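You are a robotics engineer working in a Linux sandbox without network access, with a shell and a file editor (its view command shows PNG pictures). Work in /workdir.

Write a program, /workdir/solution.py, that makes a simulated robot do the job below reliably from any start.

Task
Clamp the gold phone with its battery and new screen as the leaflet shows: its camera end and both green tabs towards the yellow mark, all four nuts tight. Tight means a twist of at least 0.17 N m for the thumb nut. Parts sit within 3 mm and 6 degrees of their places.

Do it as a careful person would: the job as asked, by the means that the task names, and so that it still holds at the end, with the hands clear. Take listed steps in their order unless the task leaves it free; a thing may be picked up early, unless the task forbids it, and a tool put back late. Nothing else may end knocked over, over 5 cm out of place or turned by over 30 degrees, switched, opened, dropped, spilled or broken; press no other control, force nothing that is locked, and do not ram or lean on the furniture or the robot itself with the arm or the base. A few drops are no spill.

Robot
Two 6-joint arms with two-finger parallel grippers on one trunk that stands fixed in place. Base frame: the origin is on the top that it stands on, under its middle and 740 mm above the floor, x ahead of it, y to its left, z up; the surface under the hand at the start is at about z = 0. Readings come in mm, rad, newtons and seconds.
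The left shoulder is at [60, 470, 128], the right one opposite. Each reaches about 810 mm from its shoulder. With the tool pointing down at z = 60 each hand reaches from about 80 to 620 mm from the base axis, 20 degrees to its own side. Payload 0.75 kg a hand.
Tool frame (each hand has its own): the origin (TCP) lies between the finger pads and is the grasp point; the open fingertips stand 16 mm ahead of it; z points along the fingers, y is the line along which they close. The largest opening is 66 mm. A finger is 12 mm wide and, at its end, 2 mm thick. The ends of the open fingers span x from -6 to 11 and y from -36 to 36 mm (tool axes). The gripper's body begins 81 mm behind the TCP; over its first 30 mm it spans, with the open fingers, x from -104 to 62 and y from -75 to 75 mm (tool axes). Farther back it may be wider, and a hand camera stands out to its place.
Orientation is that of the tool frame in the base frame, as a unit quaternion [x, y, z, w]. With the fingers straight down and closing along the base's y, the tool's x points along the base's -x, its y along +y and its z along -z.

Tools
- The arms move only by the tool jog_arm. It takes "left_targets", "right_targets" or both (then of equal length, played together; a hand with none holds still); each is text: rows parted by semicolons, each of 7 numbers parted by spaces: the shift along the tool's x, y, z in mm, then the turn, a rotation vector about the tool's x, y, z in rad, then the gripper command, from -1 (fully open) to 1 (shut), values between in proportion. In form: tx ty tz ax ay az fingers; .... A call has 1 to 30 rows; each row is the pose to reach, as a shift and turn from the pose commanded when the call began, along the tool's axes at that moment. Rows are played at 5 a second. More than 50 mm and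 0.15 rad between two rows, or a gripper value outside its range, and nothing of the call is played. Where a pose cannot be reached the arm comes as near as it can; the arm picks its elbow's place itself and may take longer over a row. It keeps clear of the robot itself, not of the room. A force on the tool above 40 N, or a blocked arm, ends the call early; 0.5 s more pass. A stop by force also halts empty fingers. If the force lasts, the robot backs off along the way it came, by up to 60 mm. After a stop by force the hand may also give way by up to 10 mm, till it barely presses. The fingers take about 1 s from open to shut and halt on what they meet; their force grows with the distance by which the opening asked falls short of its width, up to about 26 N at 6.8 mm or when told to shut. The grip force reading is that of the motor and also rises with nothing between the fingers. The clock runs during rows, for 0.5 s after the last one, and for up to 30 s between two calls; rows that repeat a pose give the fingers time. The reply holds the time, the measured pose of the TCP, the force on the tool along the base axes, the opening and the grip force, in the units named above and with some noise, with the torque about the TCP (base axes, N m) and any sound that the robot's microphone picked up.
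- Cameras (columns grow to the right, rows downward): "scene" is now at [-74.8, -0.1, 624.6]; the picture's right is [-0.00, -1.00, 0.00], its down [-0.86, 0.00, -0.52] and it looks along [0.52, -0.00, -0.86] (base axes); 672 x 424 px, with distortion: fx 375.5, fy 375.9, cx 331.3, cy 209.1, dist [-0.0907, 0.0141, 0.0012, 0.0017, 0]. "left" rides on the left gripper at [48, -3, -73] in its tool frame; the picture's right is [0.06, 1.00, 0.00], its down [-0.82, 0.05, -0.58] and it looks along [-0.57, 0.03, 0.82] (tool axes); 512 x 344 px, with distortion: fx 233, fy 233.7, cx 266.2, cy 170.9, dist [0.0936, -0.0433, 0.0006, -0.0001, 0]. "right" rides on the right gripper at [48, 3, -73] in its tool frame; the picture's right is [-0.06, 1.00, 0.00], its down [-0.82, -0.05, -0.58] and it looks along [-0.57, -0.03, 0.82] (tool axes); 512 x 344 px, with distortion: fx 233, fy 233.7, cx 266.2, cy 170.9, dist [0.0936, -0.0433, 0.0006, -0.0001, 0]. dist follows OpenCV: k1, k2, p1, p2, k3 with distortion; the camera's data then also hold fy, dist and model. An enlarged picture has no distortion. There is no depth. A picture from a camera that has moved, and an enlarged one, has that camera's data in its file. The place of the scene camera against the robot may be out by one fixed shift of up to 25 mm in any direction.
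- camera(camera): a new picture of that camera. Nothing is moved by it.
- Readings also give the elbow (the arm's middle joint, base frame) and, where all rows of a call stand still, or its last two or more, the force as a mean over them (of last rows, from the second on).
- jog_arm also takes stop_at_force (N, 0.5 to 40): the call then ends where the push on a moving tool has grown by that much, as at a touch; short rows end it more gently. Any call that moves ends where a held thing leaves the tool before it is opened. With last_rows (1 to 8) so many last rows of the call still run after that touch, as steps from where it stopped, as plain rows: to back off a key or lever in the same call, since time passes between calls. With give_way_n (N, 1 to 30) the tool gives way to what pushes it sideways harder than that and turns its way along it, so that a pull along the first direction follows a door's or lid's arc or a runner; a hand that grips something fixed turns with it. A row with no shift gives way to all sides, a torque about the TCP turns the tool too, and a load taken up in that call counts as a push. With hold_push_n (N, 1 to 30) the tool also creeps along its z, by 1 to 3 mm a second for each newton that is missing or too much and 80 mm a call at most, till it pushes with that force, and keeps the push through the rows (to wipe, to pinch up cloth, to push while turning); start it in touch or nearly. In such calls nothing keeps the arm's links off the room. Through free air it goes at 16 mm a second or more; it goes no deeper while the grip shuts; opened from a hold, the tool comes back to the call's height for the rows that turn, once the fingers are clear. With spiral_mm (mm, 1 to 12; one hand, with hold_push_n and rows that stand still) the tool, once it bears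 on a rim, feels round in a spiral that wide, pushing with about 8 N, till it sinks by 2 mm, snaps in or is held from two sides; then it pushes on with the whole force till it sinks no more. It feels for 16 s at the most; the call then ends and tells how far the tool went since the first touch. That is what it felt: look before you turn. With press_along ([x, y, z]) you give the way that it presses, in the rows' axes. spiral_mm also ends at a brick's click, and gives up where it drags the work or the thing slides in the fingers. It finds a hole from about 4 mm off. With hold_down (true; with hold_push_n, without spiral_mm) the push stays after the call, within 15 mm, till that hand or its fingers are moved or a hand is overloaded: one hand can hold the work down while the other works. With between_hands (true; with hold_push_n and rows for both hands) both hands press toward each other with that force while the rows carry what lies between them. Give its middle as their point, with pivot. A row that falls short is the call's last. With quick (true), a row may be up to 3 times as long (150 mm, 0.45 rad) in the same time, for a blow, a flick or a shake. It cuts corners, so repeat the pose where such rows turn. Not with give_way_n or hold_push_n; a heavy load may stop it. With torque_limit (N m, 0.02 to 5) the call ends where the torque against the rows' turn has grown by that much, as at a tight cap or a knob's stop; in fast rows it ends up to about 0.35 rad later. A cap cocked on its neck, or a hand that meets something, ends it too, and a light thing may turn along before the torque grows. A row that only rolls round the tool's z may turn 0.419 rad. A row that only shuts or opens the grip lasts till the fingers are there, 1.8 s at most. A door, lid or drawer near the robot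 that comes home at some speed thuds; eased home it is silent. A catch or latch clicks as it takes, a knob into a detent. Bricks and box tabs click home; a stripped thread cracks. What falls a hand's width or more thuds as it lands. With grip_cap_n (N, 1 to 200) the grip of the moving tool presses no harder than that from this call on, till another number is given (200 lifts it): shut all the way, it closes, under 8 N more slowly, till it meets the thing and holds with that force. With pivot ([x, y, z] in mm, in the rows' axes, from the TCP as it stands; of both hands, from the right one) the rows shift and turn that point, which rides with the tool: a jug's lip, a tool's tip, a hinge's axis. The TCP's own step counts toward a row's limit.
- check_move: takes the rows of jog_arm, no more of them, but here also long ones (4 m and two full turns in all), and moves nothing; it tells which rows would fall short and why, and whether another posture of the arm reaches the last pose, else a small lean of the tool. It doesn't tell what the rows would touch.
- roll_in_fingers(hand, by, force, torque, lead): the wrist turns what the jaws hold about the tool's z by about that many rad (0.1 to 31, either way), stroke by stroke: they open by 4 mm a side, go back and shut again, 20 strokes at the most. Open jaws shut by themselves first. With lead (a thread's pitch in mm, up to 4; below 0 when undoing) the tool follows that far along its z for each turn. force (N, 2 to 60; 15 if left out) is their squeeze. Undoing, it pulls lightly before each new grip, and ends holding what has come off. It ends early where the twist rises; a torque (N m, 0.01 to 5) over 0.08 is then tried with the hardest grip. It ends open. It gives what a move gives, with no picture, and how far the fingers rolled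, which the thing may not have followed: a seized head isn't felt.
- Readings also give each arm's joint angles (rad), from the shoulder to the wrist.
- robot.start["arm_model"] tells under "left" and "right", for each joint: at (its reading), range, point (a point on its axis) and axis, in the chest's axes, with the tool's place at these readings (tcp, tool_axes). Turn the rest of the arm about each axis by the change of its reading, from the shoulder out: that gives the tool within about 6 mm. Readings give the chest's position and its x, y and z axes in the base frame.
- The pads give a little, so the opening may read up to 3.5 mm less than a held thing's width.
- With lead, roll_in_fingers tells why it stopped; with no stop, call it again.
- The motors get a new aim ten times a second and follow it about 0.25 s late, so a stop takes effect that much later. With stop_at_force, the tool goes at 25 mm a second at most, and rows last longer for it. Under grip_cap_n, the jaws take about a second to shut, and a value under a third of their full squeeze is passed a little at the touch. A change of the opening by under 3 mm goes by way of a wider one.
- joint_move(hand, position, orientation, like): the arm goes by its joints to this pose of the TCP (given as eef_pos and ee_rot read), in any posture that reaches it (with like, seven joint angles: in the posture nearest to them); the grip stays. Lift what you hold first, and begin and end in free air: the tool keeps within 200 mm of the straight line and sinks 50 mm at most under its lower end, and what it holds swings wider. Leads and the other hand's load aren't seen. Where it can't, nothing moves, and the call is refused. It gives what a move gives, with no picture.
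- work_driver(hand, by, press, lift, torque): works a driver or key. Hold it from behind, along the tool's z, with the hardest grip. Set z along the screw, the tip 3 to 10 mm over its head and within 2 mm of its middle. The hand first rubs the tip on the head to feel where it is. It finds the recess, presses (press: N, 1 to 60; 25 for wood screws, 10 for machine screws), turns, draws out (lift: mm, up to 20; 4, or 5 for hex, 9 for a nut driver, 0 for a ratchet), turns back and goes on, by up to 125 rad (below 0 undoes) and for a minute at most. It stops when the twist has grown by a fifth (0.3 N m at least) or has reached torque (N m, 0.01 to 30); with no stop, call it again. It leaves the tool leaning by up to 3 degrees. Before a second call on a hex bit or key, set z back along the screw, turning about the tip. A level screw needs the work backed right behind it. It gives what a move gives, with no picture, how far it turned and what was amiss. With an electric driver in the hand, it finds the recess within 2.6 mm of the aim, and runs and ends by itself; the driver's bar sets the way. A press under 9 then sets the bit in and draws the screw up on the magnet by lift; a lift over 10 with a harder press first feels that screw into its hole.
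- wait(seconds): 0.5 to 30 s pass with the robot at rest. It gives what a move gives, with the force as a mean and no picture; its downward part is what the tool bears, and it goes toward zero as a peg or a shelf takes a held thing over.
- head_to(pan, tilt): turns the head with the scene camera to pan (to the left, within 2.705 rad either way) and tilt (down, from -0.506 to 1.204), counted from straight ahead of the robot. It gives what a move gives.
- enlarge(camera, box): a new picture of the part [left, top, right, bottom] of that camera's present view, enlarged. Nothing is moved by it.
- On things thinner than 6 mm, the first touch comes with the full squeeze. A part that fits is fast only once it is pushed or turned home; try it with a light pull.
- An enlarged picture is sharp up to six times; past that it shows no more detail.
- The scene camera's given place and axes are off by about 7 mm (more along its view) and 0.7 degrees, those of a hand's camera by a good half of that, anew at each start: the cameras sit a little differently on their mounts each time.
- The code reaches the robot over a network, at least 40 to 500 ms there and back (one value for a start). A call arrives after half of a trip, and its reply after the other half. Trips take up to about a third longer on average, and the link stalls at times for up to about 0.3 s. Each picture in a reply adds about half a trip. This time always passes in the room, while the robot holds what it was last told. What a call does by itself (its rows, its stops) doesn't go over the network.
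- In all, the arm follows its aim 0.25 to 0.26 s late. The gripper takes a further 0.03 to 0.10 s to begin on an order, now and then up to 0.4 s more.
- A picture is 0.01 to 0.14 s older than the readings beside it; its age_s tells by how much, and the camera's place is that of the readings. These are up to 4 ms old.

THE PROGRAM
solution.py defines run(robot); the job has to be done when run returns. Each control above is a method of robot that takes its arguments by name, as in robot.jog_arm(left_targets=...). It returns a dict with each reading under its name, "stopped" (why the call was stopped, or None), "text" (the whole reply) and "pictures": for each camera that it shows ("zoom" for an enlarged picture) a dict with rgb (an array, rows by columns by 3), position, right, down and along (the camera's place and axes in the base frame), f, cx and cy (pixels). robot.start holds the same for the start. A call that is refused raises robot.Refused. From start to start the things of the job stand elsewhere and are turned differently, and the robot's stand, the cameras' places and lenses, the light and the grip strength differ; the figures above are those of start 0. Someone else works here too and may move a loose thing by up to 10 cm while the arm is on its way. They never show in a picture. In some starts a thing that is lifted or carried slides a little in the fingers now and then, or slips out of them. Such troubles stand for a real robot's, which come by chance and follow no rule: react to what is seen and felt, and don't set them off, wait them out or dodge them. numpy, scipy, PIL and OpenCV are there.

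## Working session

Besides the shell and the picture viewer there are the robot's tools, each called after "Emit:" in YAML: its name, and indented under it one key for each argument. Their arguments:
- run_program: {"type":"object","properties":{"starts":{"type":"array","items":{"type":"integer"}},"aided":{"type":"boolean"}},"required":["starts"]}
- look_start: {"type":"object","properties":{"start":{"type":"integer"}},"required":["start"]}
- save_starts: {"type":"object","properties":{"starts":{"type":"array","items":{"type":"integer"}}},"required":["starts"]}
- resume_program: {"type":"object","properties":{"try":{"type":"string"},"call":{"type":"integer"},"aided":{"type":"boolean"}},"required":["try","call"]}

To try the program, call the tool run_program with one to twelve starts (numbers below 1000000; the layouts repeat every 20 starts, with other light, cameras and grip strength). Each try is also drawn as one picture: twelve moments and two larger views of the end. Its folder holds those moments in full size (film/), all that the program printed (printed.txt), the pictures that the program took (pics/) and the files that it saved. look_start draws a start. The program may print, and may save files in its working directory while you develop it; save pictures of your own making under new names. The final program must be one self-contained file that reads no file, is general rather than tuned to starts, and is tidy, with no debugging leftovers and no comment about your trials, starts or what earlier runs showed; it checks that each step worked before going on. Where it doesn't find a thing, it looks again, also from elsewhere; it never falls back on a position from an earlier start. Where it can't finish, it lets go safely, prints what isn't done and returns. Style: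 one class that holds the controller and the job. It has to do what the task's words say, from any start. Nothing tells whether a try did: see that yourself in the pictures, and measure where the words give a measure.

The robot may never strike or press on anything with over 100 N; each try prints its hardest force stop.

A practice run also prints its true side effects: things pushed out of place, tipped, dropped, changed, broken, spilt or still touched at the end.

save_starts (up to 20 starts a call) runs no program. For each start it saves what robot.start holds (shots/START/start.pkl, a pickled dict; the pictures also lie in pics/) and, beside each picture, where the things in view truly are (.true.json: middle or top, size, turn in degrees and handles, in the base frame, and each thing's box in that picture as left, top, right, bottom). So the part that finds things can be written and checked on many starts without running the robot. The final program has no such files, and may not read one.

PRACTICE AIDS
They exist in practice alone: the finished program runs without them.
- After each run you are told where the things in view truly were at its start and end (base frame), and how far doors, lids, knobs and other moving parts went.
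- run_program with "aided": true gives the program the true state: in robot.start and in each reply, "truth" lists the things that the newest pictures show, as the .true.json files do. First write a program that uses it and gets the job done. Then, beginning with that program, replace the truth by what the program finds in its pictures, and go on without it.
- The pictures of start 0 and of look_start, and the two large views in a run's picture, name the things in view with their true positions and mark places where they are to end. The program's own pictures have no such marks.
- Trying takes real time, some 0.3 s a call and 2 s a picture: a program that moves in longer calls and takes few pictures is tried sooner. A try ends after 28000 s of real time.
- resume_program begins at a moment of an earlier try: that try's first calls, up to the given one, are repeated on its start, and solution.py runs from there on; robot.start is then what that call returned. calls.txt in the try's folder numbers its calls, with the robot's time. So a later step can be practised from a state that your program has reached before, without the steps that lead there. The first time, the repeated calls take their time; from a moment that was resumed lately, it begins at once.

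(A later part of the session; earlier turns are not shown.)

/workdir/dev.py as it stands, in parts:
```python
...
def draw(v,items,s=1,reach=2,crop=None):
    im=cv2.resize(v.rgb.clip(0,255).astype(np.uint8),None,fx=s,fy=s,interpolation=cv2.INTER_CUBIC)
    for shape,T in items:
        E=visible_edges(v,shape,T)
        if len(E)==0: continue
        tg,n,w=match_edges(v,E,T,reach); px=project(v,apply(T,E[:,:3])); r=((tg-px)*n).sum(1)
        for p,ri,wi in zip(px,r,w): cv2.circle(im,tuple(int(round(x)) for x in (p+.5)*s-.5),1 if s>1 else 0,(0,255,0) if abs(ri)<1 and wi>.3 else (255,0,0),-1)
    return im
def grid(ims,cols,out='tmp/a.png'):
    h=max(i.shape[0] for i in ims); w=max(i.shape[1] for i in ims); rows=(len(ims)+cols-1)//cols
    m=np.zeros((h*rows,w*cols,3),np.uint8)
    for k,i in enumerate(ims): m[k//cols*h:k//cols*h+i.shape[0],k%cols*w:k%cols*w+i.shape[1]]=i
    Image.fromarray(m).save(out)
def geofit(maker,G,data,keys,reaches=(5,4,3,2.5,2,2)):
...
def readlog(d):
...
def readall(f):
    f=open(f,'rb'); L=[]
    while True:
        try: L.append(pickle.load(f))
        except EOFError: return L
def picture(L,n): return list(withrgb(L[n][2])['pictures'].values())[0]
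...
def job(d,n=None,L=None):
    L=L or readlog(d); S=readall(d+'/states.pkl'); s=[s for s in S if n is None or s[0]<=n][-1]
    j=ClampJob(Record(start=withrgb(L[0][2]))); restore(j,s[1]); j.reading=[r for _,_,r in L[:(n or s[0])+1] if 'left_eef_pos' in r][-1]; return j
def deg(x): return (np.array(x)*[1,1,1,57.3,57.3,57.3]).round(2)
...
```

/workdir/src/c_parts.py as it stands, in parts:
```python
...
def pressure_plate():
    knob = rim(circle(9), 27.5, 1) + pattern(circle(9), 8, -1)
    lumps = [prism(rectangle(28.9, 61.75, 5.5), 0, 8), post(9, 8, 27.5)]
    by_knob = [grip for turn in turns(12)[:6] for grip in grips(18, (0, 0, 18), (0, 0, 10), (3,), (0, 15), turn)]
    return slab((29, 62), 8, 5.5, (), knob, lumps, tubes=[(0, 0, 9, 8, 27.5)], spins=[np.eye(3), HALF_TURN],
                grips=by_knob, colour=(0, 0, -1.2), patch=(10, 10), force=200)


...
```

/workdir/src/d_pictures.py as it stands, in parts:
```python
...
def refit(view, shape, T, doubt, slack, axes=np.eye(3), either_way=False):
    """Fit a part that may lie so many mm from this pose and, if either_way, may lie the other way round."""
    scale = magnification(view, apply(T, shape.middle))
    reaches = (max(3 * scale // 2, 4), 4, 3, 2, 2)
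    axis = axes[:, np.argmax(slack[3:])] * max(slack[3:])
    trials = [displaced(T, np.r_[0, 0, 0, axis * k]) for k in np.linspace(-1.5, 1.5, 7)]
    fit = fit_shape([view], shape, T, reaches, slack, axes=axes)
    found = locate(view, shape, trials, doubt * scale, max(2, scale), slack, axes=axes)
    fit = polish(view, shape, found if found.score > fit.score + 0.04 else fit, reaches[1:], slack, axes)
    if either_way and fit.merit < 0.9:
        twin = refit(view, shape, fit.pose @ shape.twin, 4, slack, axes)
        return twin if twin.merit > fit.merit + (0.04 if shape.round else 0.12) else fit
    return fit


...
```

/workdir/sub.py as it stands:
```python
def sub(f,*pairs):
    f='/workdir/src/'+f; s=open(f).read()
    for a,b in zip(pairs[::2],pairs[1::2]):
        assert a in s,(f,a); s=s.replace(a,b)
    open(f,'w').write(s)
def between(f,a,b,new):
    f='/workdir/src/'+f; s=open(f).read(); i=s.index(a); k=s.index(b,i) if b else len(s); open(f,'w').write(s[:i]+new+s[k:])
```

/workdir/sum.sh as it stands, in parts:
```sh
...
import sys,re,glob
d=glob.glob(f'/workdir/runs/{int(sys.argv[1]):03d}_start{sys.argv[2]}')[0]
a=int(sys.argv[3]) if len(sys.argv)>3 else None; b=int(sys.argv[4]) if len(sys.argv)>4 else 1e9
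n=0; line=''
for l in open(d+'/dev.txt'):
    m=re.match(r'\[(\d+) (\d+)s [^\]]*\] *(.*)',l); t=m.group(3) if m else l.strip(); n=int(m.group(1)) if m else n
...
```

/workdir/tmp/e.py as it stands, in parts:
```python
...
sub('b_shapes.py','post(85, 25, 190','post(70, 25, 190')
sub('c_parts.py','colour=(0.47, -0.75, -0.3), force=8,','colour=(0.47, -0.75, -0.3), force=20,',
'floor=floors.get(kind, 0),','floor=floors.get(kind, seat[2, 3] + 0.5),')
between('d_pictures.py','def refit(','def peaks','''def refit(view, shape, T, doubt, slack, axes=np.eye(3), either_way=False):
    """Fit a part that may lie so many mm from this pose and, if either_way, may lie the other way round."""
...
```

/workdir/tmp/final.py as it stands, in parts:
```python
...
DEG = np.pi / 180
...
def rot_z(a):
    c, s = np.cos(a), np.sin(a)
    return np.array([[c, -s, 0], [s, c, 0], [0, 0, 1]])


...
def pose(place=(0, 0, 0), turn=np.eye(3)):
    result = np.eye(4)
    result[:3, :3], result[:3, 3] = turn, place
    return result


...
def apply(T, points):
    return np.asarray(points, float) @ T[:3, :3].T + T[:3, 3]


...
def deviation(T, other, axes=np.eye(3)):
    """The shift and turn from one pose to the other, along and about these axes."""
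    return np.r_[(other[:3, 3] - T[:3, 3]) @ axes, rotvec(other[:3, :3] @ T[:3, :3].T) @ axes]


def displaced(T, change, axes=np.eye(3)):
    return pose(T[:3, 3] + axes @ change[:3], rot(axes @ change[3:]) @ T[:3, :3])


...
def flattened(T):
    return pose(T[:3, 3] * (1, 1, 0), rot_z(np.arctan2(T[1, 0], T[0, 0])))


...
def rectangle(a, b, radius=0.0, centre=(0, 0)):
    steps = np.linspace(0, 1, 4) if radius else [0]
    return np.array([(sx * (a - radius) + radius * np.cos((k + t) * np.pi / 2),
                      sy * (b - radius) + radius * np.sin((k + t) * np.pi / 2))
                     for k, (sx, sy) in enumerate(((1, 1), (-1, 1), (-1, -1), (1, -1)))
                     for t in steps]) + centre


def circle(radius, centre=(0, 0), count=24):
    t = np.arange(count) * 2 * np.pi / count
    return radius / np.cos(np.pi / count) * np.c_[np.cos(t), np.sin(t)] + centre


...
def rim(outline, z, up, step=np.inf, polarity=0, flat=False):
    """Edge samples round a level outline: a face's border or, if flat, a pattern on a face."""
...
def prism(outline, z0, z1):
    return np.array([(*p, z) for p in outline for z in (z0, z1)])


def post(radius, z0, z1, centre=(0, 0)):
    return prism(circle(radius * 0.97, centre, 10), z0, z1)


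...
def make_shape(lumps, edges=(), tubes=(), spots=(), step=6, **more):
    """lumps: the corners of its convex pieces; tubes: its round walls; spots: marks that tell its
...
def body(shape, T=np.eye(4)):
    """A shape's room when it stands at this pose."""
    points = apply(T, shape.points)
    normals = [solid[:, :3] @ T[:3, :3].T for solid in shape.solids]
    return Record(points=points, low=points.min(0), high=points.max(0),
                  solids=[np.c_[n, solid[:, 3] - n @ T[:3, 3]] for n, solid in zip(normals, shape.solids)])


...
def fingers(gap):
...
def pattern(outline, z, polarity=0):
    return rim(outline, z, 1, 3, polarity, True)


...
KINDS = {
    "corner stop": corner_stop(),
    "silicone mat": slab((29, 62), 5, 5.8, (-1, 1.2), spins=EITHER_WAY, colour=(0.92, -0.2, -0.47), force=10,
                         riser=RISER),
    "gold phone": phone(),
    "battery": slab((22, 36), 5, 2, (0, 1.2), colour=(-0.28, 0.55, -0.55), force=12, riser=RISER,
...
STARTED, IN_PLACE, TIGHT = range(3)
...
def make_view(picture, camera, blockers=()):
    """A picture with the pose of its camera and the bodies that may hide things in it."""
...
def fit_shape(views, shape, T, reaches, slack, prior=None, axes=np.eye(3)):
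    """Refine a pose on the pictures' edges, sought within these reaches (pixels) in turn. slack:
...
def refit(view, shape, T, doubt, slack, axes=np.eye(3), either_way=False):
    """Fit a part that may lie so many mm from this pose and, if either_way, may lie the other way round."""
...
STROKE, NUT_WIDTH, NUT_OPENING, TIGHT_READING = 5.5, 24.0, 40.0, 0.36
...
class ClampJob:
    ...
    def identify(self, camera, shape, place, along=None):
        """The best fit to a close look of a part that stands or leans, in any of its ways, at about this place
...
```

View /workdir/tmp/a.png

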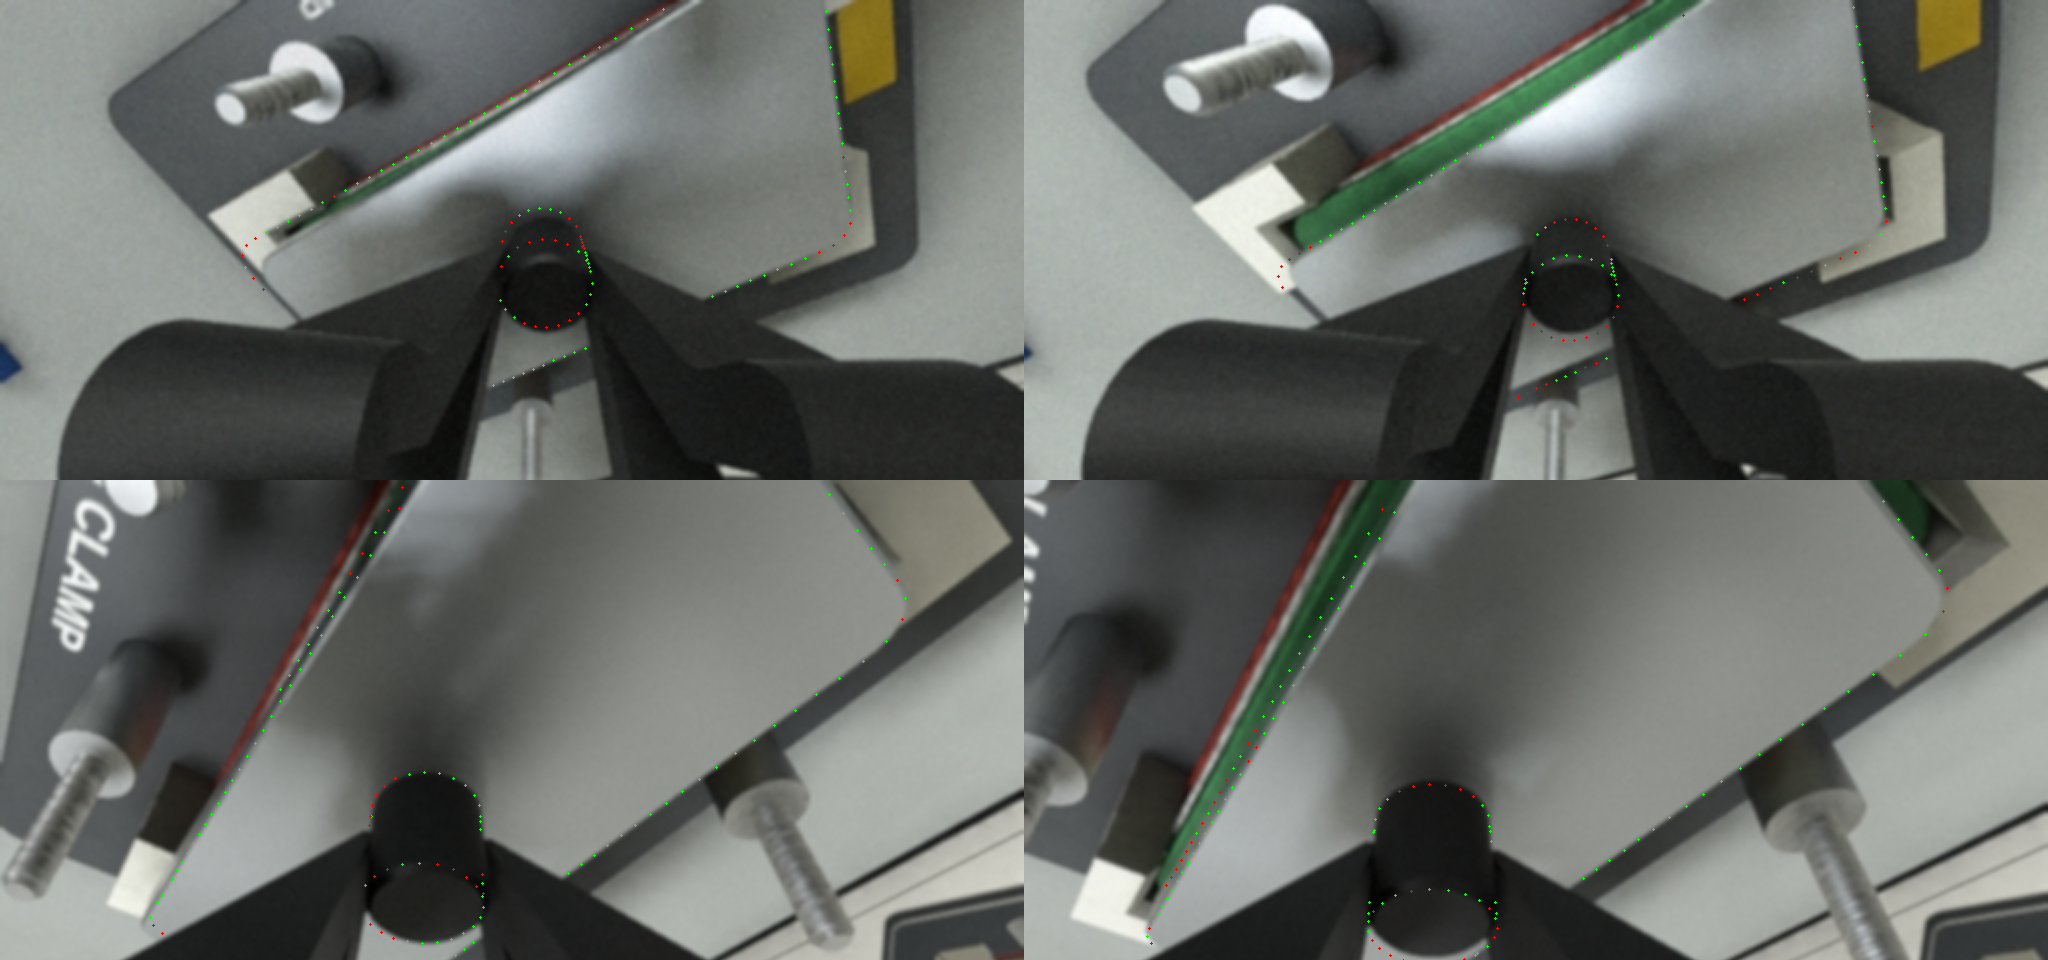

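```bash
cd /workdir && cat > tmp/plate.py <<'E'
from dev import *
rng=np.random.default_rng(0); ims=[]
for d,ns,C in (('runs/025_start21',(347,355),(372.8,50.3)),):
    L=readlog(d)
    for n,kind,T0,T,cam,tool,gap,held,score in readall(d+'/fits.pkl'):
        if n not in ns: continue
        sh=KINDS[kind]; x=[x for x in L[n][2]['truth'] if 'plate' in x['name']][0]; print(x)
        v=make_view(picture(L,n),cam,[body(fingers(round(gap)),tool)]); res=[]
        P0=pose(np.array(x['centre'])-(C[0]-.6,C[1],0),rot_z((x['yaw']+90)*DEG))@pose(-sh.middle)
        for k in range(150):
            P=displaced(P0,rng.normal(0,1,6)*(.7,.7,1,.02,.02,.01))
            f=fit_shape([v],sh,P,(3,2,2),(1,1,1,.02,.02,.02)); res.append(f)
        res.sort(key=lambda f:-f.score)
        for f in res[:2]: print('  ',round(f.score,2),deg(deviation(P0,f.pose)).round(1),deg(deviation(T0@sh.twin if (T0[:3,0]@P0[:3,0])<0 else T0,f.pose,tool[:3,:3])).round(1))
        ims+=[draw(v,[(sh,P)],2)[:480,130:900] for P in (P0,res[0].pose)]
grid(ims,2)
E
python3 -m tmp.plate
```

```text
{'name': 'pressure plate', 'centre': [371.0, 51.0, 70.0], 'size': [124.0, 58.0, 28.0], 'yaw': 92.0, 'tilt': 1, 'foot_top_z': [55.0, 85.0]}
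   0.68 [ 0.4 -0.3 -0.9  0.8 -1.2 -0.1] [-0.2  0.6  3.4 -0.8 -1.  -2. ]
   0.67 [ 0.6 -0.4 -1.1  1.2 -1.5  0. ] [-0.3  0.7  3.6 -1.3 -1.1 -2.1]
{'name': 'pressure plate', 'centre': [376.0, 49.0, 59.0], 'size': [124.0, 58.0, 28.0], 'yaw': 93.0, 'tilt': 3, 'foot_top_z': [43.0, 76.0]}
   0.55 [ 0.9 -1.2 -0.1 -0.7 -2.6  0.2] [-2.2  0.8  5.6 -0.8 -1.6 -3.3]
   0.53 [ 0.9 -1.4  0.5 -0.7 -2.   0.4] [-2.3  0.6  5.  -0.5 -1.1 -3.5]
```

View /workdir/tmp/a.png

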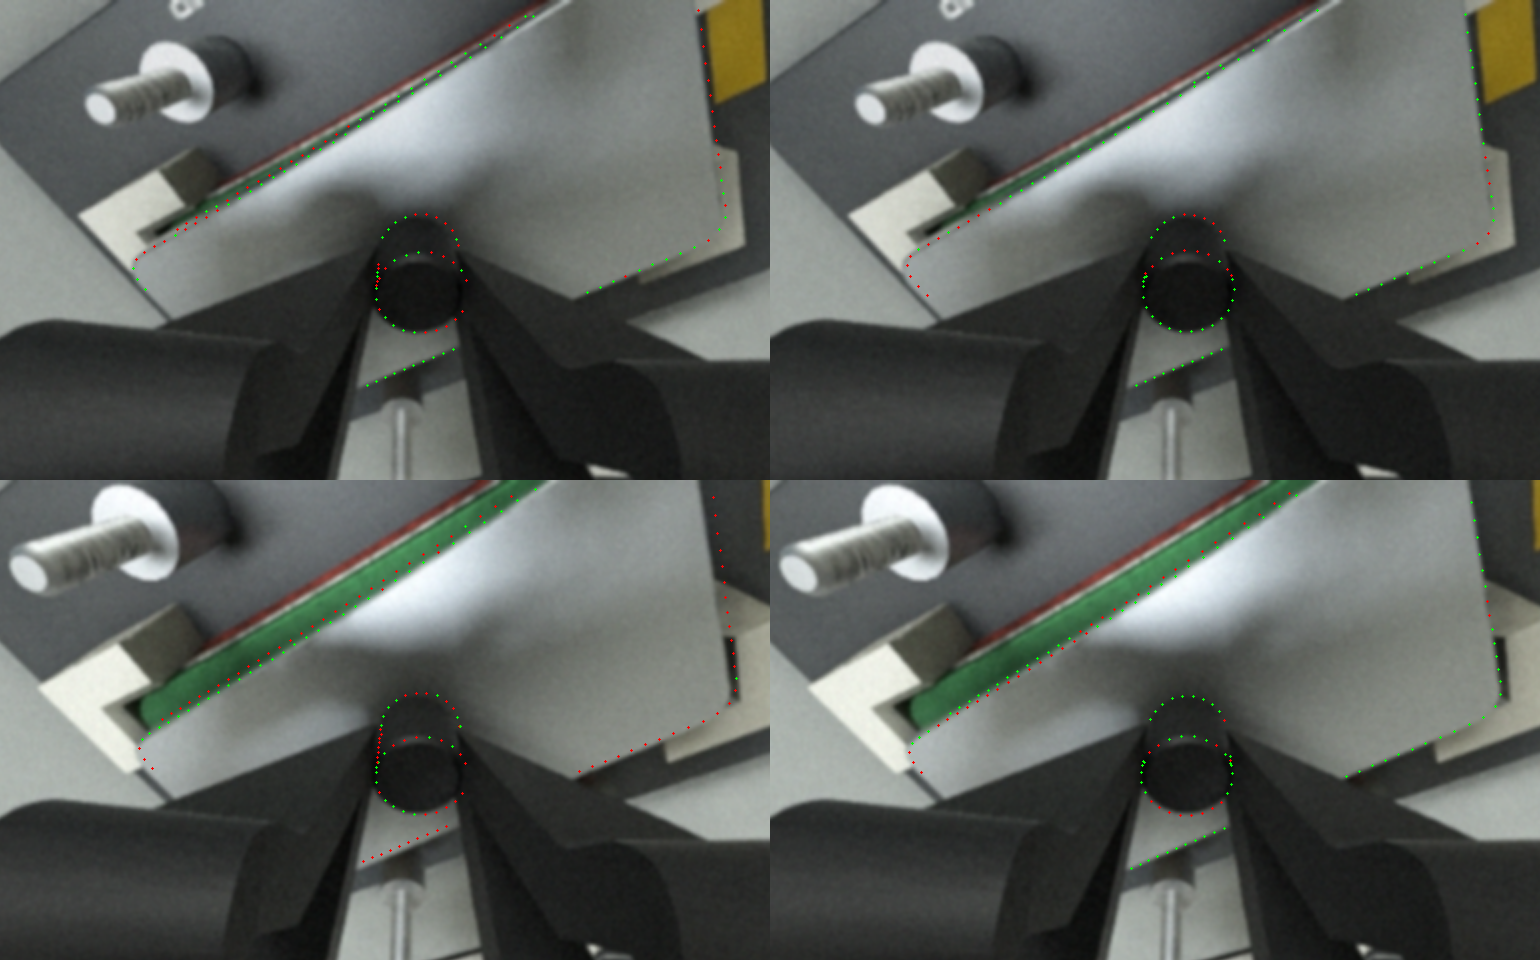

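```bash
cd /workdir && cat > tmp/plate2.py <<'E'
from dev import *
def maker(a,b,z1,z0,c,kr,kz,kb,kt):
    o=rectangle(a,b,c); e=rim(o,z1,1,3)+rim(o,z0,-1,3)+rim(circle(kr),kz,1)+pattern(circle(kb),8,-1)
    return make_shape([prism(rectangle(28.9,61.75,5.5),0,8),post(9,8,27.5)],e,[(0,0,kt,8,27)])
G=dict(a=28.9,b=61.75,z1=7.5,z0=.5,c=5.5,kr=9,kz=27.5,kb=9,kt=9)
data=[]
for d in sorted(glob.glob('runs/025_start*')+glob.glob('runs/021_start*')):
    F=[f for f in readall(d+'/fits.pkl') if f[1]=='pressure plate' and f[5][2,3]>0]
    if len(F)<4: continue
    L=readlog(d)
    for n,kind,T0,T,cam,tool,gap,held,score in (F[0],F[-2],F[-1]):
        if score<.7: continue
        v=make_view(picture(L,n),cam,[body(fingers(round(gap)),tool)]); sl=(3,3,3,.03,.03,.03)
        if abs(T[2,3]-44)<2.5: T=pose((T[0,3],T[1,3],44.),flattened(T)[:3,:3]); sl=(2,2,.4,.006,.006,.03)
        data.append([v,T,sl])
print(len(data),np.mean([fit_shape([x[0]],KINDS['pressure plate'],x[1],(3,2,2),x[2]).score for x in data]))
G=geofit(maker,G,data,list(G),(4,3,3,2,2,2))
print(np.mean([fit_shape([x[0]],maker(**G),x[1],(3,2,2),x[2]).score for x in data]))
E
time python3 -m tmp.plate2
```

```text
56 0.7630621107710274
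{'a': 28.89, 'b': 61.73, 'z1': 7.49, 'z0': -0.21, 'c': 5.7, 'kr': 8.86, 'kz': 26.82, 'kb': 8.85, 'kt': 8.82}
0.8443999447068344
real	0m33.376s
user	0m32.808s
sys	0m0.290s
```

```bash
cd /workdir && python3 - <<'E'
from sub import *
sub('c_parts.py',"knob = rim(circle(9), 27.5, 1) + pattern(circle(9), 8, -1)","knob = rim(circle(8.85), 26.8, 1) + pattern(circle(8.85), 8, -1)","tubes=[(0, 0, 9, 8, 27.5)]","tubes=[(0, 0, 8.85, 8, 27.5)]")
E
cat > tmp/held2.py <<'E'
from dev import *
from multiprocessing import Pool
NAME={'gold phone':'gold phone body','battery':'blue battery'}
VAR=eval(sys.argv[1]); KS=sys.argv[2].split(',')
def one(d):
    L=readlog(d); out=[]; prev=None
    end=[x for _,_,r in L[-300:] for x in (r.get('truth') or []) if x['name']=='corner stop' and abs(x['centre'][2]-34)<1.5]
    C=np.mean([np.mean([x['centre'] for x in end if round((x['yaw']%360)/90)%4==k],0) for k in range(4)],0)
    for n,kind,T0,T,cam,tool,gap,held,score in readall(d+'/fits.pkl'):
        first=held and not prev; prev=held
        if not first or not any(k in kind for k in KS): continue
        sh=KINDS[kind]; tr=[x for x in L[n][2].get('truth') or [] if x['name']==NAME.get(kind,kind)]
        if not tr: continue
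        mid=apply(T,sh.middle)+(C[0],C[1],0); x=min(tr,key=lambda x:np.linalg.norm(x['centre']-mid))
        v=make_view(picture(L,n),cam,[body(fingers(round(gap)),tool)])
        e=lambda P:np.r_[apply(P,sh.middle)+(C[0],C[1],0)-x['centre'],np.degrees(np.arccos(abs(P[2,2])))-min(x['tilt'],180-x['tilt'])]
        fs=[refit(v,sh,T0,doubt,slack,tool[:3,:3]) for doubt,slack in VAR]
        out.append((d[5:],n,kind,[f.score for f in fs],[e(f.pose) for f in fs]))
    return out
if __name__=='__main__':
    R=sum(Pool(2).map(one,sorted(glob.glob('runs/025_start*')+glob.glob('runs/021_start1[03569]')+glob.glob('runs/021_start[5679]'))),[])
    for kind in KINDS:
        r=[x for x in R if x[2]==kind and np.abs(x[4][0][:3]).max()<20]
        if r: print(kind,len(r),np.mean([x[3] for x in r],0),'bad',(np.abs([x[4] for x in r])>(2.2,2.2,3,5)).any(2).sum(0))
    for x in R:
        if 'plate' in x[2] and min(x[3])<.7: print(x[0],x[1],np.round(x[3],2),*[e.round().astype(int) for e in x[4]])
E
time python3 -m tmp.held2 "[(8,(2,.7,2,.02,.15,.02)),(8,(2,.7,3,.02,.15,.035)),(8,(3,1,3,.03,.15,.04))]" plate 2>&1 | grep -v Warn | tail -30
```

```text
pressure plate 20 [0.77 0.77 0.77] bad [1 2 2]
025_start14 293 [0.63 0.63 0.63] [-2  1  4  3] [-2  1  3  3] [-2  1  3  3]
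025_start21 347 [0.56 0.62 0.61] [ 0 -1  2  0] [-2  0  5  1] [-2  0  5  1]
025_start7 290 [0.7 0.7 0.7] [0 0 0 0] [0 0 0 0] [0 0 0 0]
real	0m6.199s
user	0m10.495s
sys	0m0.177s
```

```bash
cd /workdir && python3 -m tmp.held2 "[(8,(2,.7,2,.02,.15,.02))]" plate,stop,ring,nut,bar,mat,phone,batt,screen,foam 2>&1 | grep -v Warn | tail -14; cp src/d_pictures.py tmp/d_pictures.bak; python3 - <<'E'
from sub import *
sub('d_pictures.py',"    trials = [displaced(T, np.r_[0, 0, 0, axis * k]) for k in np.linspace(-1.5, 1.5, 7)]\n","    trials = [displaced(T, np.r_[axes[:, 2] * slack[2] * depth, axis * k])\n              for depth, k in product((0, -1.6, 1.6), np.linspace(-1.5, 1.5, 7))]\n",
"max(2, scale), slack, axes=axes)\n    fit = polish","max(2, scale), slack, 6, axes)\n    fit = polish")
E
time python3 -m tmp.held2 "[(8,(2,.7,2,.02,.15,.02)),(8,(2,.7,2,.02,.15,.035))]" plate,stop,ring,nut,bar,mat,phone,batt,screen,foam 2>&1 | grep -v Warn | tail -14
```

```text
corner stop 117 [0.79] bad [4]
silicone mat 23 [0.92] bad [0]
gold phone 21 [0.81] bad [0]
battery 21 [0.84] bad [0]
new screen 21 [0.9] bad [0]
foam pad 21 [0.89] bad [0]
pressure plate 20 [0.77] bad [1]
cross bar 48 [0.85] bad [6]
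buffer ring 82 [0.81] bad [9]
thumb nut 25 [0.84] bad [0]
025_start14 293 [0.63] [-2  1  4  3]
025_start21 347 [0.56] [ 0 -1  2  0]
025_start7 290 [0.7] [0 0 0 0]
corner stop 117 [0.79 0.79] bad [4 4]
silicone mat 23 [0.92 0.92] bad [0 0]
gold phone 21 [0.81 0.81] bad [0 0]
battery 21 [0.83 0.84] bad [0 0]
new screen 21 [0.9 0.9] bad [0 0]
foam pad 21 [0.89 0.89] bad [0 0]
pressure plate 20 [0.77 0.77] bad [1 1]
cross bar 48 [0.85 0.85] bad [5 5]
buffer ring 82 [0.81 0.81] bad [8 9]
thumb nut 25 [0.84 0.84] bad [0 1]
025_start14 293 [0.63 0.62] [-2  1  4  3] [-2  1  4  3]
025_start7 290 [0.7 0.7] [0 0 0 0] [0 0 0 0]
real	1m32.016s
user	2m35.802s
sys	0m0.589s
```

```bash
cd /workdir && cat > tmp/track.py <<'E'
from dev import *
import re
d=glob.glob(f'runs/{int(sys.argv[1]):03d}_start{sys.argv[2]}')[0]; name=sys.argv[3]; a,b=int(sys.argv[4]),int(sys.argv[5]); L=readlog(d); seen=[]; ev={}
for l in open(d+'/dev.txt'):
    m=re.match(r'\[(\d+) \d+s [^\]]*\] *(.*)',l)
    if m and a<=int(m[1])<=b and m[2].startswith(('PLAN','SETB','fingers','ident','sight','SURV')): ev.setdefault(int(m[1]),[]).append(re.sub(r' +',' ',m[2]).replace('[ ','[').replace(' ]',']').replace(name,'').replace('score ','')[:80])
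for n in range(a,min(b+1,len(L))):
    new=[]
    for x in L[n][2].get('truth') or []:
        if name in x['name']:
            v=np.r_[x['centre'],x['tilt']/3]
            if all(np.abs(v-w).max()>2 for w in seen): seen.append(v); new.append(f"{np.array(x['centre']).astype(int).tolist()}t{x['tilt']}".replace(' ',''))
    if new or n in ev: print(n,*new,'|','; '.join(ev.get(n,[])))
E
python3 -m tmp.track 25 38 "buffer ring" 425 612 | cut -c1-230
```

```text
425 [271,21,68]t0 [374,20,68]t0 [338,-346,9]t36 [201,-347,9]t31 | 
426 | sight  0.71 n 29 [0.9 0. -0.9 0.1 5.5 -0.]
427 | fingers 24 gap 23.9 force 0.0
429 | sight  0.9 n 47 [-0.3 -0.8 0.5 -0.5 0.3 -0.]; PLAN 14  right cost 4.57 at [338. -348. 10.] tilt 90 lean 45 45 seat
431 | sight  0.56 n 31 [-1.6 0.3 0.6 -4.2 -2.4 10.8]; PLAN 14  right cost 4.63 at [332. -339. 10.] tilt 85 lean 40 45 seat
433 | sight  0.5 n 29 [0.1 -1.8 0.6 -3.3 -2.4 9.8]
441 [336,-346,9]t44 | fingers 0 gap 11.3 force 18.5
442 [334,-354,8]t90 | fingers 30 gap 29.4 force 0.0; SETBACK in pick the fingers do not meet the  as they should
447 | sight  0.28 n 12 [-2.2 -3.4 0.1 0.8 0.2 -0.]
448 | ident scene  [314. 140. 29.] up -0.0 merit 0.25
449 | ident scene  [331. -351. 10.] up -0.03 merit 0.67; SURVEY 20; PLAN 14  right cost 4.49 at [332. -346. 10.] tilt 92 lean 47 45 seat
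451 | sight  0.94 n 48 [0.2 -0.1 -0.1 -1.2 0.3 -2.2]
456 | fingers 0 gap 16.0 force 19.2
457 [335,-354,33]t90 | 
458 [373,82,101]t0 | 
460 | sight  0.93 n 36 [-0.2 0.1 -0.4 0. 0.9 0.]
462 [375,79,88]t1 | 
463 [375,82,91]t0 | 
465 [374,81,82]t1 | 
466 | sight  0.96 n 36 [0. 0. -0.4 -0. -0.9 -0.]
467 [374,82,69]t0 | 
468 | sight  0.97 n 38 [0.1 -0. 0.1 0. 0.8 0.]
469 | fingers 24 gap 23.9 force 0.1
471 | sight  0.9 n 47 [-0.4 0.6 0.7 -0.1 0. -0.]; PLAN 15  right cost 6.71 at [200. -350. 10.] tilt 90 lean 47 45 seat
474 | sight  0.55 n 33 [-0.8 -0.7 0.1 -4.1 -1.9 10.4]
479 | fingers 0 gap 15.3 force 17.1
480 [195,-347,9]t42 | 
481 | SETBACK in pick stopped in row 4 (right hand): the held thing left the tool; the
482 | fingers 0 gap 0.0 force 25.6
486 | sight  0.38 n 13 [-1. 5.5 -0.5 -0.3 -0.2 -0.]
487 | ident scene  [193. -345. 10.] up 0.01 merit 0.57
488 | ident scene  [315. 140. 29.] up 0.0 merit 0.24
489 | ident scene  [316. 143. 26.] up 1.0 merit 0.16
490 | ident scene  [283. 118. 59.] up 0.58 merit 0.2
491 | ident scene  [193. -345. 10.] up -0.0 merit 0.57
492 | ident scene  [164. 318. 11.] up 0.44 merit 0.08
493 | ident scene  [165. 50. 11.] up 0.51 merit 0.05; SURVEY 20; PLAN 15  right cost 8.67 at [192. -340. 10.] tilt 90 lean 30 60 [131. -41. 3.]
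495 | sight  0.33 n 13 [-0.3 3.7 0. -0.1 -0. -5.3]
496 | ident right  [192. -345. 11.] up 0.66 merit 0.4; SETBACK in advance the  is not where it was
500 | sight  0.41 n 14 [-1.7 5.4 -1.3 0. -0.5 0.]
501 | ident scene  [193. -345. 10.] up 0.01 merit 0.57
502 | ident scene  [315. 140. 29.] up 0.0 merit 0.25
503 | ident scene  [307. 141. 30.] up 0.6 merit 0.16
504 | ident scene  [283. 118. 59.] up 0.56 merit 0.22
505 | ident scene  [193. -345. 10.] up -0.0 merit 0.57
506 | ident scene  [164. 331. 11.] up 0.44 merit 0.1
507 | ident scene  [163. 196. 14.] up 0.53 merit 0.09
510 | sight  0.23 n 10 [-2.2 3.1 -0.2 -3.7 0. -0.]
511 | ident left  [191. -338. 14.] up 1.0 merit 0.0
512 | ident left  [320. 141. 29.] up 0.01 merit 0.28
513 | ident left  [192. -368. 6.] up 1.0 merit 0.0
514 | ident left  [470. -540. 9.] up 0.93 merit 0.26
515 | ident left  [432. -591. 8.] up 0.95 merit 0.21
516 | ident left  [328. -524. 9.] up 0.93 merit 0.21
517 | ident left  [510. -572. 9.] up 0.93 merit 0.26
520 | sight  0.29 n 13 [6.9 4.6 -0.8 -2.3 0.2 -0.]
521 | ident left  [322. 145. 31.] up 0.47 merit 0.14
522 | ident left  [323. 151. 29.] up -0.0 merit 0.1
523 | ident left  [325. 144. 29.] up -0.0 merit 0.14
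524 | ident left  [363. -561. 6.] up 1.0 merit 0.0
525 | ident left  [377. 74. 80.] up 0.71 merit 0.08
526 | ident left  [378. 93. 69.] up 1.0 merit 0.19
527 | ident left  [347. -558. 6.] up 1.0 merit 0.0
531 | sight  0.24 n 10 [-0.6 1.1 0. 0.1 0.4 0.]
532 | ident right  [316. 140. 31.] up 0.6 merit 0.69; SURVEY 20; PLAN 15  left cost 1.54 at [316. 136. 28.] tilt 53 lean 23 30 seat
536 | sight  0.33 n 17 [-5.1 -9.8 -0.1 1.4 -0.8 -7.]
537 | ident left  [313. 149. 31.] up 0.5 merit 0.58; PLAN 15  left cost 2.72 at [313. 153. 28.] tilt 60 lean 16 45 seat
540 | sight  0.22 n 13 [8.6 -7.4 -0.2 1.3 -0.5 -1.4]
541 | ident left  [313. 139. 31.] up 0.46 merit 0.26; SETBACK in advance the  is not where it was
545 | sight  0.4 n 14 [-2.1 4.9 -0.6 -3.2 -0.5 0.]
546 | ident scene  [193. -345. 10.] up 0.0 merit 0.5
547 | ident scene  [315. 140. 29.] up -0.0 merit 0.24
548 | ident scene  [316. 143. 26.] up 1.0 merit 0.16
549 | ident scene  [283. 118. 59.] up 0.57 merit 0.23
550 | ident scene  [193. -345. 10.] up 0.0 merit 0.57
551 | ident scene  [168. 312. 18.] up 0.0 merit 0.09
552 | ident scene  [164. 393. 11.] up 0.53 merit 0.09
555 | sight  0.2 n 11 [-0.7 -0.2 0.2 0.1 -0.2 -0.]
556 | ident left  [320. 142. 29.] up -0.0 merit 0.25
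557 | ident left  [188. -338. 14.] up 1.0 merit 0.0
558 | ident left  [561. -578. 9.] up 0.94 merit 0.26
559 | ident left  [505. -575. 9.] up 0.94 merit 0.26
560 | ident left  [576. -539. 9.] up -0.93 merit 0.22
561 | ident left  [468. -537. 9.] up 0.93 merit 0.29
562 | ident left  [467. -535. 9.] up -0.93 merit 0.26
565 | sight  0.29 n 13 [7.6 4.6 -0.7 -0.9 -0.7 -0.]
566 | ident left  [326. 145. 31.] up -0.72 merit 0.16
567 | ident left  [327. 145. 31.] up 0.53 merit 0.15
568 | ident left  [375. 66. 73.] up 0.6 merit 0.24
569 | ident left  [379. 92. 68.] up 0.89 merit 0.2
570 | ident left  [376. 66. 73.] up 0.68 merit 0.24
571 | ident left  [326. 145. 31.] up 0.5 merit 0.15
572 | ident left  [387. 94. 88.] up 1.0 merit 0.12
576 | sight  0.22 n 9 [-0.1 -0.2 -0.3 0. 0.1 -0.]
577 | ident right  [315. 139. 31.] up 0.6 merit 0.74
578 | ident right  [272. 42. 29.] up -0.0 merit 0.21
579 | ident right  [315. 138. 31.] up 0.6 merit 0.57
580 | ident right  [393. 115. 26.] up 1.0 merit 0.26
581 | ident right  [309. 115. 60.] up 0.52 merit 0.12
582 | ident right  [291. 44. 62.] up 0.0 merit 0.26
583 | ident right  [291. 60. 62.] up 0.0 merit 0.29
586 | sight  0.32 n 15 [5. -4.9 -0.5 3.3 0.6 0.]
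587 | ident right  [311. -7. 29.] up 0.9 merit 0.06
588 | ident right  [311. -7. 29.] up 0.9 merit 0.08
589 | ident right  [320. -8. 29.] up -0.89 merit 0.08
590 | ident right  [-93. 211. 6.] up 1.0 merit 0.0
591 | ident right  [345. -21. 53.] up -0.87 merit 0.1
592 | ident right  [286. -21. 51.] up -0.73 merit 0.3
593 | ident right  [363. -14. 56.] up 0.48 merit 0.06
600 | sight  0.43 n 18 [-2.5 3.7 0. 0. -0.1 -0.]
601 | ident scene  [193. -345. 10.] up -0.0 merit 0.74
607 | SURVEY 20; PLAN 15  right cost 9.42 at [193. -350. 10.] tilt 90 lean 33 60 [131. -41. 3.]
609 | sight  0.32 n 10 [0. -0.5 -0. 0.2 0. -0.8]
610 | ident right  [192. -345. 11.] up 0.74 merit 0.85; PLAN 15  right cost 2.17 at [193. -341. 7.] tilt 42 lean 8 45 seat
612 | sight  0.84 n 49 [-0. -0.5 -0.2 0.1 -0.2 -0.3]
```

```bash
cd /workdir && cat > tmp/insp.py <<'E'
from dev import *
from multiprocessing import Pool
def one(d):
    L=readlog(d); out=[]; plans=[n for n,_ in readall(d+'/states.pkl')]; F=readall(d+'/fits.pkl')
    end=[x for _,_,r in L[-300:] for x in (r.get('truth') or []) if x['name']=='corner stop' and abs(x['centre'][2]-34)<1.5]
    C=np.mean([np.mean([x['centre'] for x in end if round((x['yaw']%360)/90)%4==k],0) for k in range(4)],0)
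    for n,kind,T0,T,cam,tool,gap,held,score in F:
        sh=KINDS[kind]
        if held or sh.radius>30 or tool[2,3]<0 or (abs(T0[:2,3])<(75,100)).all(): continue
        mid=apply(T,sh.middle)+(C[0],C[1],0); tr=[x for x in L[n][2].get('truth') or [] if x['name']==kind and np.linalg.norm(x['centre']-mid)<25]
        x=tr[0] if tr else None; alt=None
        if score<.72:
            j=job(d,n,L); j.parts=[p for p in j.parts if p.shape is not sh or np.linalg.norm(apply(p.pose,sh.middle)-apply(T0,sh.middle))>12]
            v=make_view(picture(L,n),cam,[body(fingers(round(gap)),tool)]); j.look=lambda *a:v
            f,_=j.identify('left',sh,apply(T0,sh.middle)); alt=(round(f.merit,2),round(f.score,2),round(np.degrees(np.arccos(f.pose[2,2]))))
        out.append((d[5:],n,kind[-4:],round(score,2),round(np.degrees(np.arccos(T[2,2]))),x and x['tilt'],alt))
    return out
if __name__=='__main__':
    R=sum(Pool(2).map(one,sorted(glob.glob('runs/025_start*')+glob.glob('runs/021_start1[03569]')+glob.glob('runs/021_start[5679]'))),[])
    print(len(R))
    for r in R:
        if r[-1] and r[5] is not None or r[5] is not None and abs(min(r[4],180-r[4])-min(r[5],180-r[5]))>10: print(*r[:-1],*(r[-1] or ()))
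E
time python3 -m tmp.insp 2>&1 | grep -v Warn | tail -50
```

```text
321
021_start19 84 stop 0.72 1 0 0.69 0.69 0
021_start19 577 ring 0.31 26 0 0.89 0.89 0
025_start0 137 stop 0.72 1 0 0.68 0.68 1
025_start22 418 ring 0.36 2 90 0.65 0.68 89
025_start22 448 ring 0.54 88 90 0.59 0.62 91
025_start22 465 ring 0.57 96 90 0.31 0.46 90
025_start38 112 stop 0.67 2 0 0.67 0.67 1
025_start38 431 ring 0.56 85 36 0.78 0.88 144
025_start38 433 ring 0.5 81 36 0.76 0.86 36
025_start38 474 ring 0.55 85 32 0.71 0.81 29
025_start38 495 ring 0.33 91 42 0.4 0.5 142
025_start38 609 ring 0.32 90 42 0.86 0.96 42
real	0m28.150s
user	0m42.643s
sys	0m0.279s
```

```bash
cd /workdir && python3 - <<'E'
import glob,re,numpy as np
for d in sorted(glob.glob('runs/025_start*')):
    T=open(d+'/dev.txt').read().split('END job')[0]; fr={'left':[],'right':[]}
    for m in re.finditer(r'STROKE (\w+) \S+ tq (\S+) gap (\S+) (.*)',T):
        if 'stop' not in m[4]: fr[m[1]].append(float(m[2]))
    g=[float(x) for x in re.findall(r'fingers 0 gap 2[12]\S* force (\S+)',T)]
    print(d[-2:],{h:(round(np.mean(v),2),round(np.std(v),2),min(v)) for h,v in fr.items() if v}.__repr__().replace('np.float64',''),'grip',max(g,default=0))
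T=open('runs/025_start22/dev.txt').read().split('END job')[0]
print(' '.join(m[1] or m[2][:7] for m in re.finditer(r'turn \w+ \S+ tq -?(\S+)|(TIGHT \d|STROKE.*stop)',T[T.rindex('PLAN'):])))
T=open('runs/025_start0/dev.txt').read().split('END job')[0]
print(' '.join(m[1] or m[2][:7] for m in re.finditer(r'turn \w+ \S+ tq -?(\S+)|(TIGHT \d|STROKE.*stop)',T[T.rindex('PLAN'):])))
T=open('runs/025_start11/dev.txt').read().split('END job')[0]
print(' '.join(m[1] or m[2][:7] for m in re.finditer(r'turn \w+ \S+ tq -?(\S+)|(TIGHT \d|STROKE.*stop)',T[T.rindex('PLAN'):])))
E
grep -A12 -m1 "TIGHT 0" runs/025_start36/dev.txt | cut -c1-150 | head -3; grep -B5 -m1 "TIGHT 0" runs/025_start36/dev.txt | cut -c1-150
```

```text
t0 {'left': ((-0.08), (0.02), -0.13)} grip 26.6
11 {'left': ((-0.1), (0.02), -0.14)} grip 22.7
14 {'left': ((-0.09), (0.03), -0.15), 'right': ((-0.11), (0.04), -0.19)} grip 29.4
17 {'left': ((-0.1), (0.01), -0.12)} grip 33.7
21 {'left': ((-0.1), (0.03), -0.16)} grip 30.7
22 {'left': ((-0.11), (0.03), -0.21), 'right': ((-0.09), (0.02), -0.12)} grip 21.6
23 {'left': ((-0.11), (0.04), -0.23), 'right': ((-0.08), (0.02), -0.11)} grip 33.4
29 {} grip 0
36 {'left': ((-0.09), (0.02), -0.13)} grip 31.4
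38 {'left': ((-0.1), (0.04), -0.25)} grip 33.4
t4 {'left': ((-0.1), (0.02), -0.14)} grip 33.7
t7 {'left': ((-0.1), (0.02), -0.15)} grip 33.5
STROKE  0.03 0.14 0.26 0.32 0.35 0.29 0.33 0.29 0.25 0.17 0.38 TIGHT 2 0.06 0.06 0.08 0.16 0.21 0.33 0.34 0.34 0.33 0.28 0.24 0.15 0.17 0.18 0.19 0.2 TIGHT 0 STROKE  0.14 0.14 0.03 0.03 0.18 0.23 0.37 TIGHT 2 0.28 0.41 TIGHT 2 0.19 0.24 0.3 0.31 0.36 0.39 TIGHT 2
STROKE  0.29 0.22 0.24 0.2 0.13 0.02 0.03 0.05 0.1 0.22 0.33 0.36 0.37 TIGHT 2 0.37 TIGHT 2 0.34 0.4 TIGHT 2 0.11 0.08 0.11 0.04 0.14 0.36 TIGHT 2
STROKE  0.36 0.33 0.27 0.18 0.46 TIGHT 2 0.19 0.09 0.17 0.07 0.16 0.13 0.27 0.33 0.34 0.37 TIGHT 2 0.29 0.28 0.21 0.13 0.11 0.08 0.1 0.16 0.24 0.36 TIGHT 2 0.13 0.14 0.24 0.38 TIGHT 2
[742 1783s 48.9m] TIGHT 0
[744 1786s 49.0m]   sight thumb nut score 0.71 n 50 [ 1.2 -2.4 -1.3 -1.9 -0.3  0. ]
[744 1786s 49.0m]   nut height 2.44
[737 1771s 48.6m]   turn left 0.05 tq -0.36 gap 22.4  
[738 1772s 48.7m]   fingers 40.0 gap 40.3 force 0.1
[739 1775s 48.7m] TIGHT 2
[741 1779s 48.8m]   sight thumb nut score 0.78 n 55 [ 1.   0.1  4.1  0.3  0.1 -0. ]
[741 1779s 48.8m]   nut height 3.75
[742 1783s 48.9m] TIGHT 0
```

```bash
cd /workdir && ls && wc -l src/*.py && cat build.sh
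```

```text
build.sh
dev.py
exp_head.py
mont.py
pics
runs
shots
solution.py
src
start0
sub.py
sum.sh
tmp
vis0.py
   163 src/a_core.py
   166 src/b_shapes.py
   153 src/c_parts.py
   280 src/d_pictures.py
   348 src/e_control.py
    20 src/exp1.py
    38 src/exp10.py
    20 src/exp2.py
    15 src/exp3.py
    11 src/exp4.py
    30 src/exp5.py
    41 src/exp6.py
     1 src/exp7.py
    11 src/exp8.py
    17 src/exp9.py
   136 src/f_survey.py
   122 src/g_plan.py
   356 src/h_job.py
     1 src/keys.py
    79 src/wrap.py
  2008 total
#!/bin/bash
cd /workdir; cat src/[a-h]_*.py > tmp/final.py
if [ $# = 0 ]; then cp tmp/final.py solution.py; else cat tmp/final.py src/wrap.py "$@" > solution.py; fi
python3 -c "compile(open('solution.py').read(),'solution.py','exec')"
```

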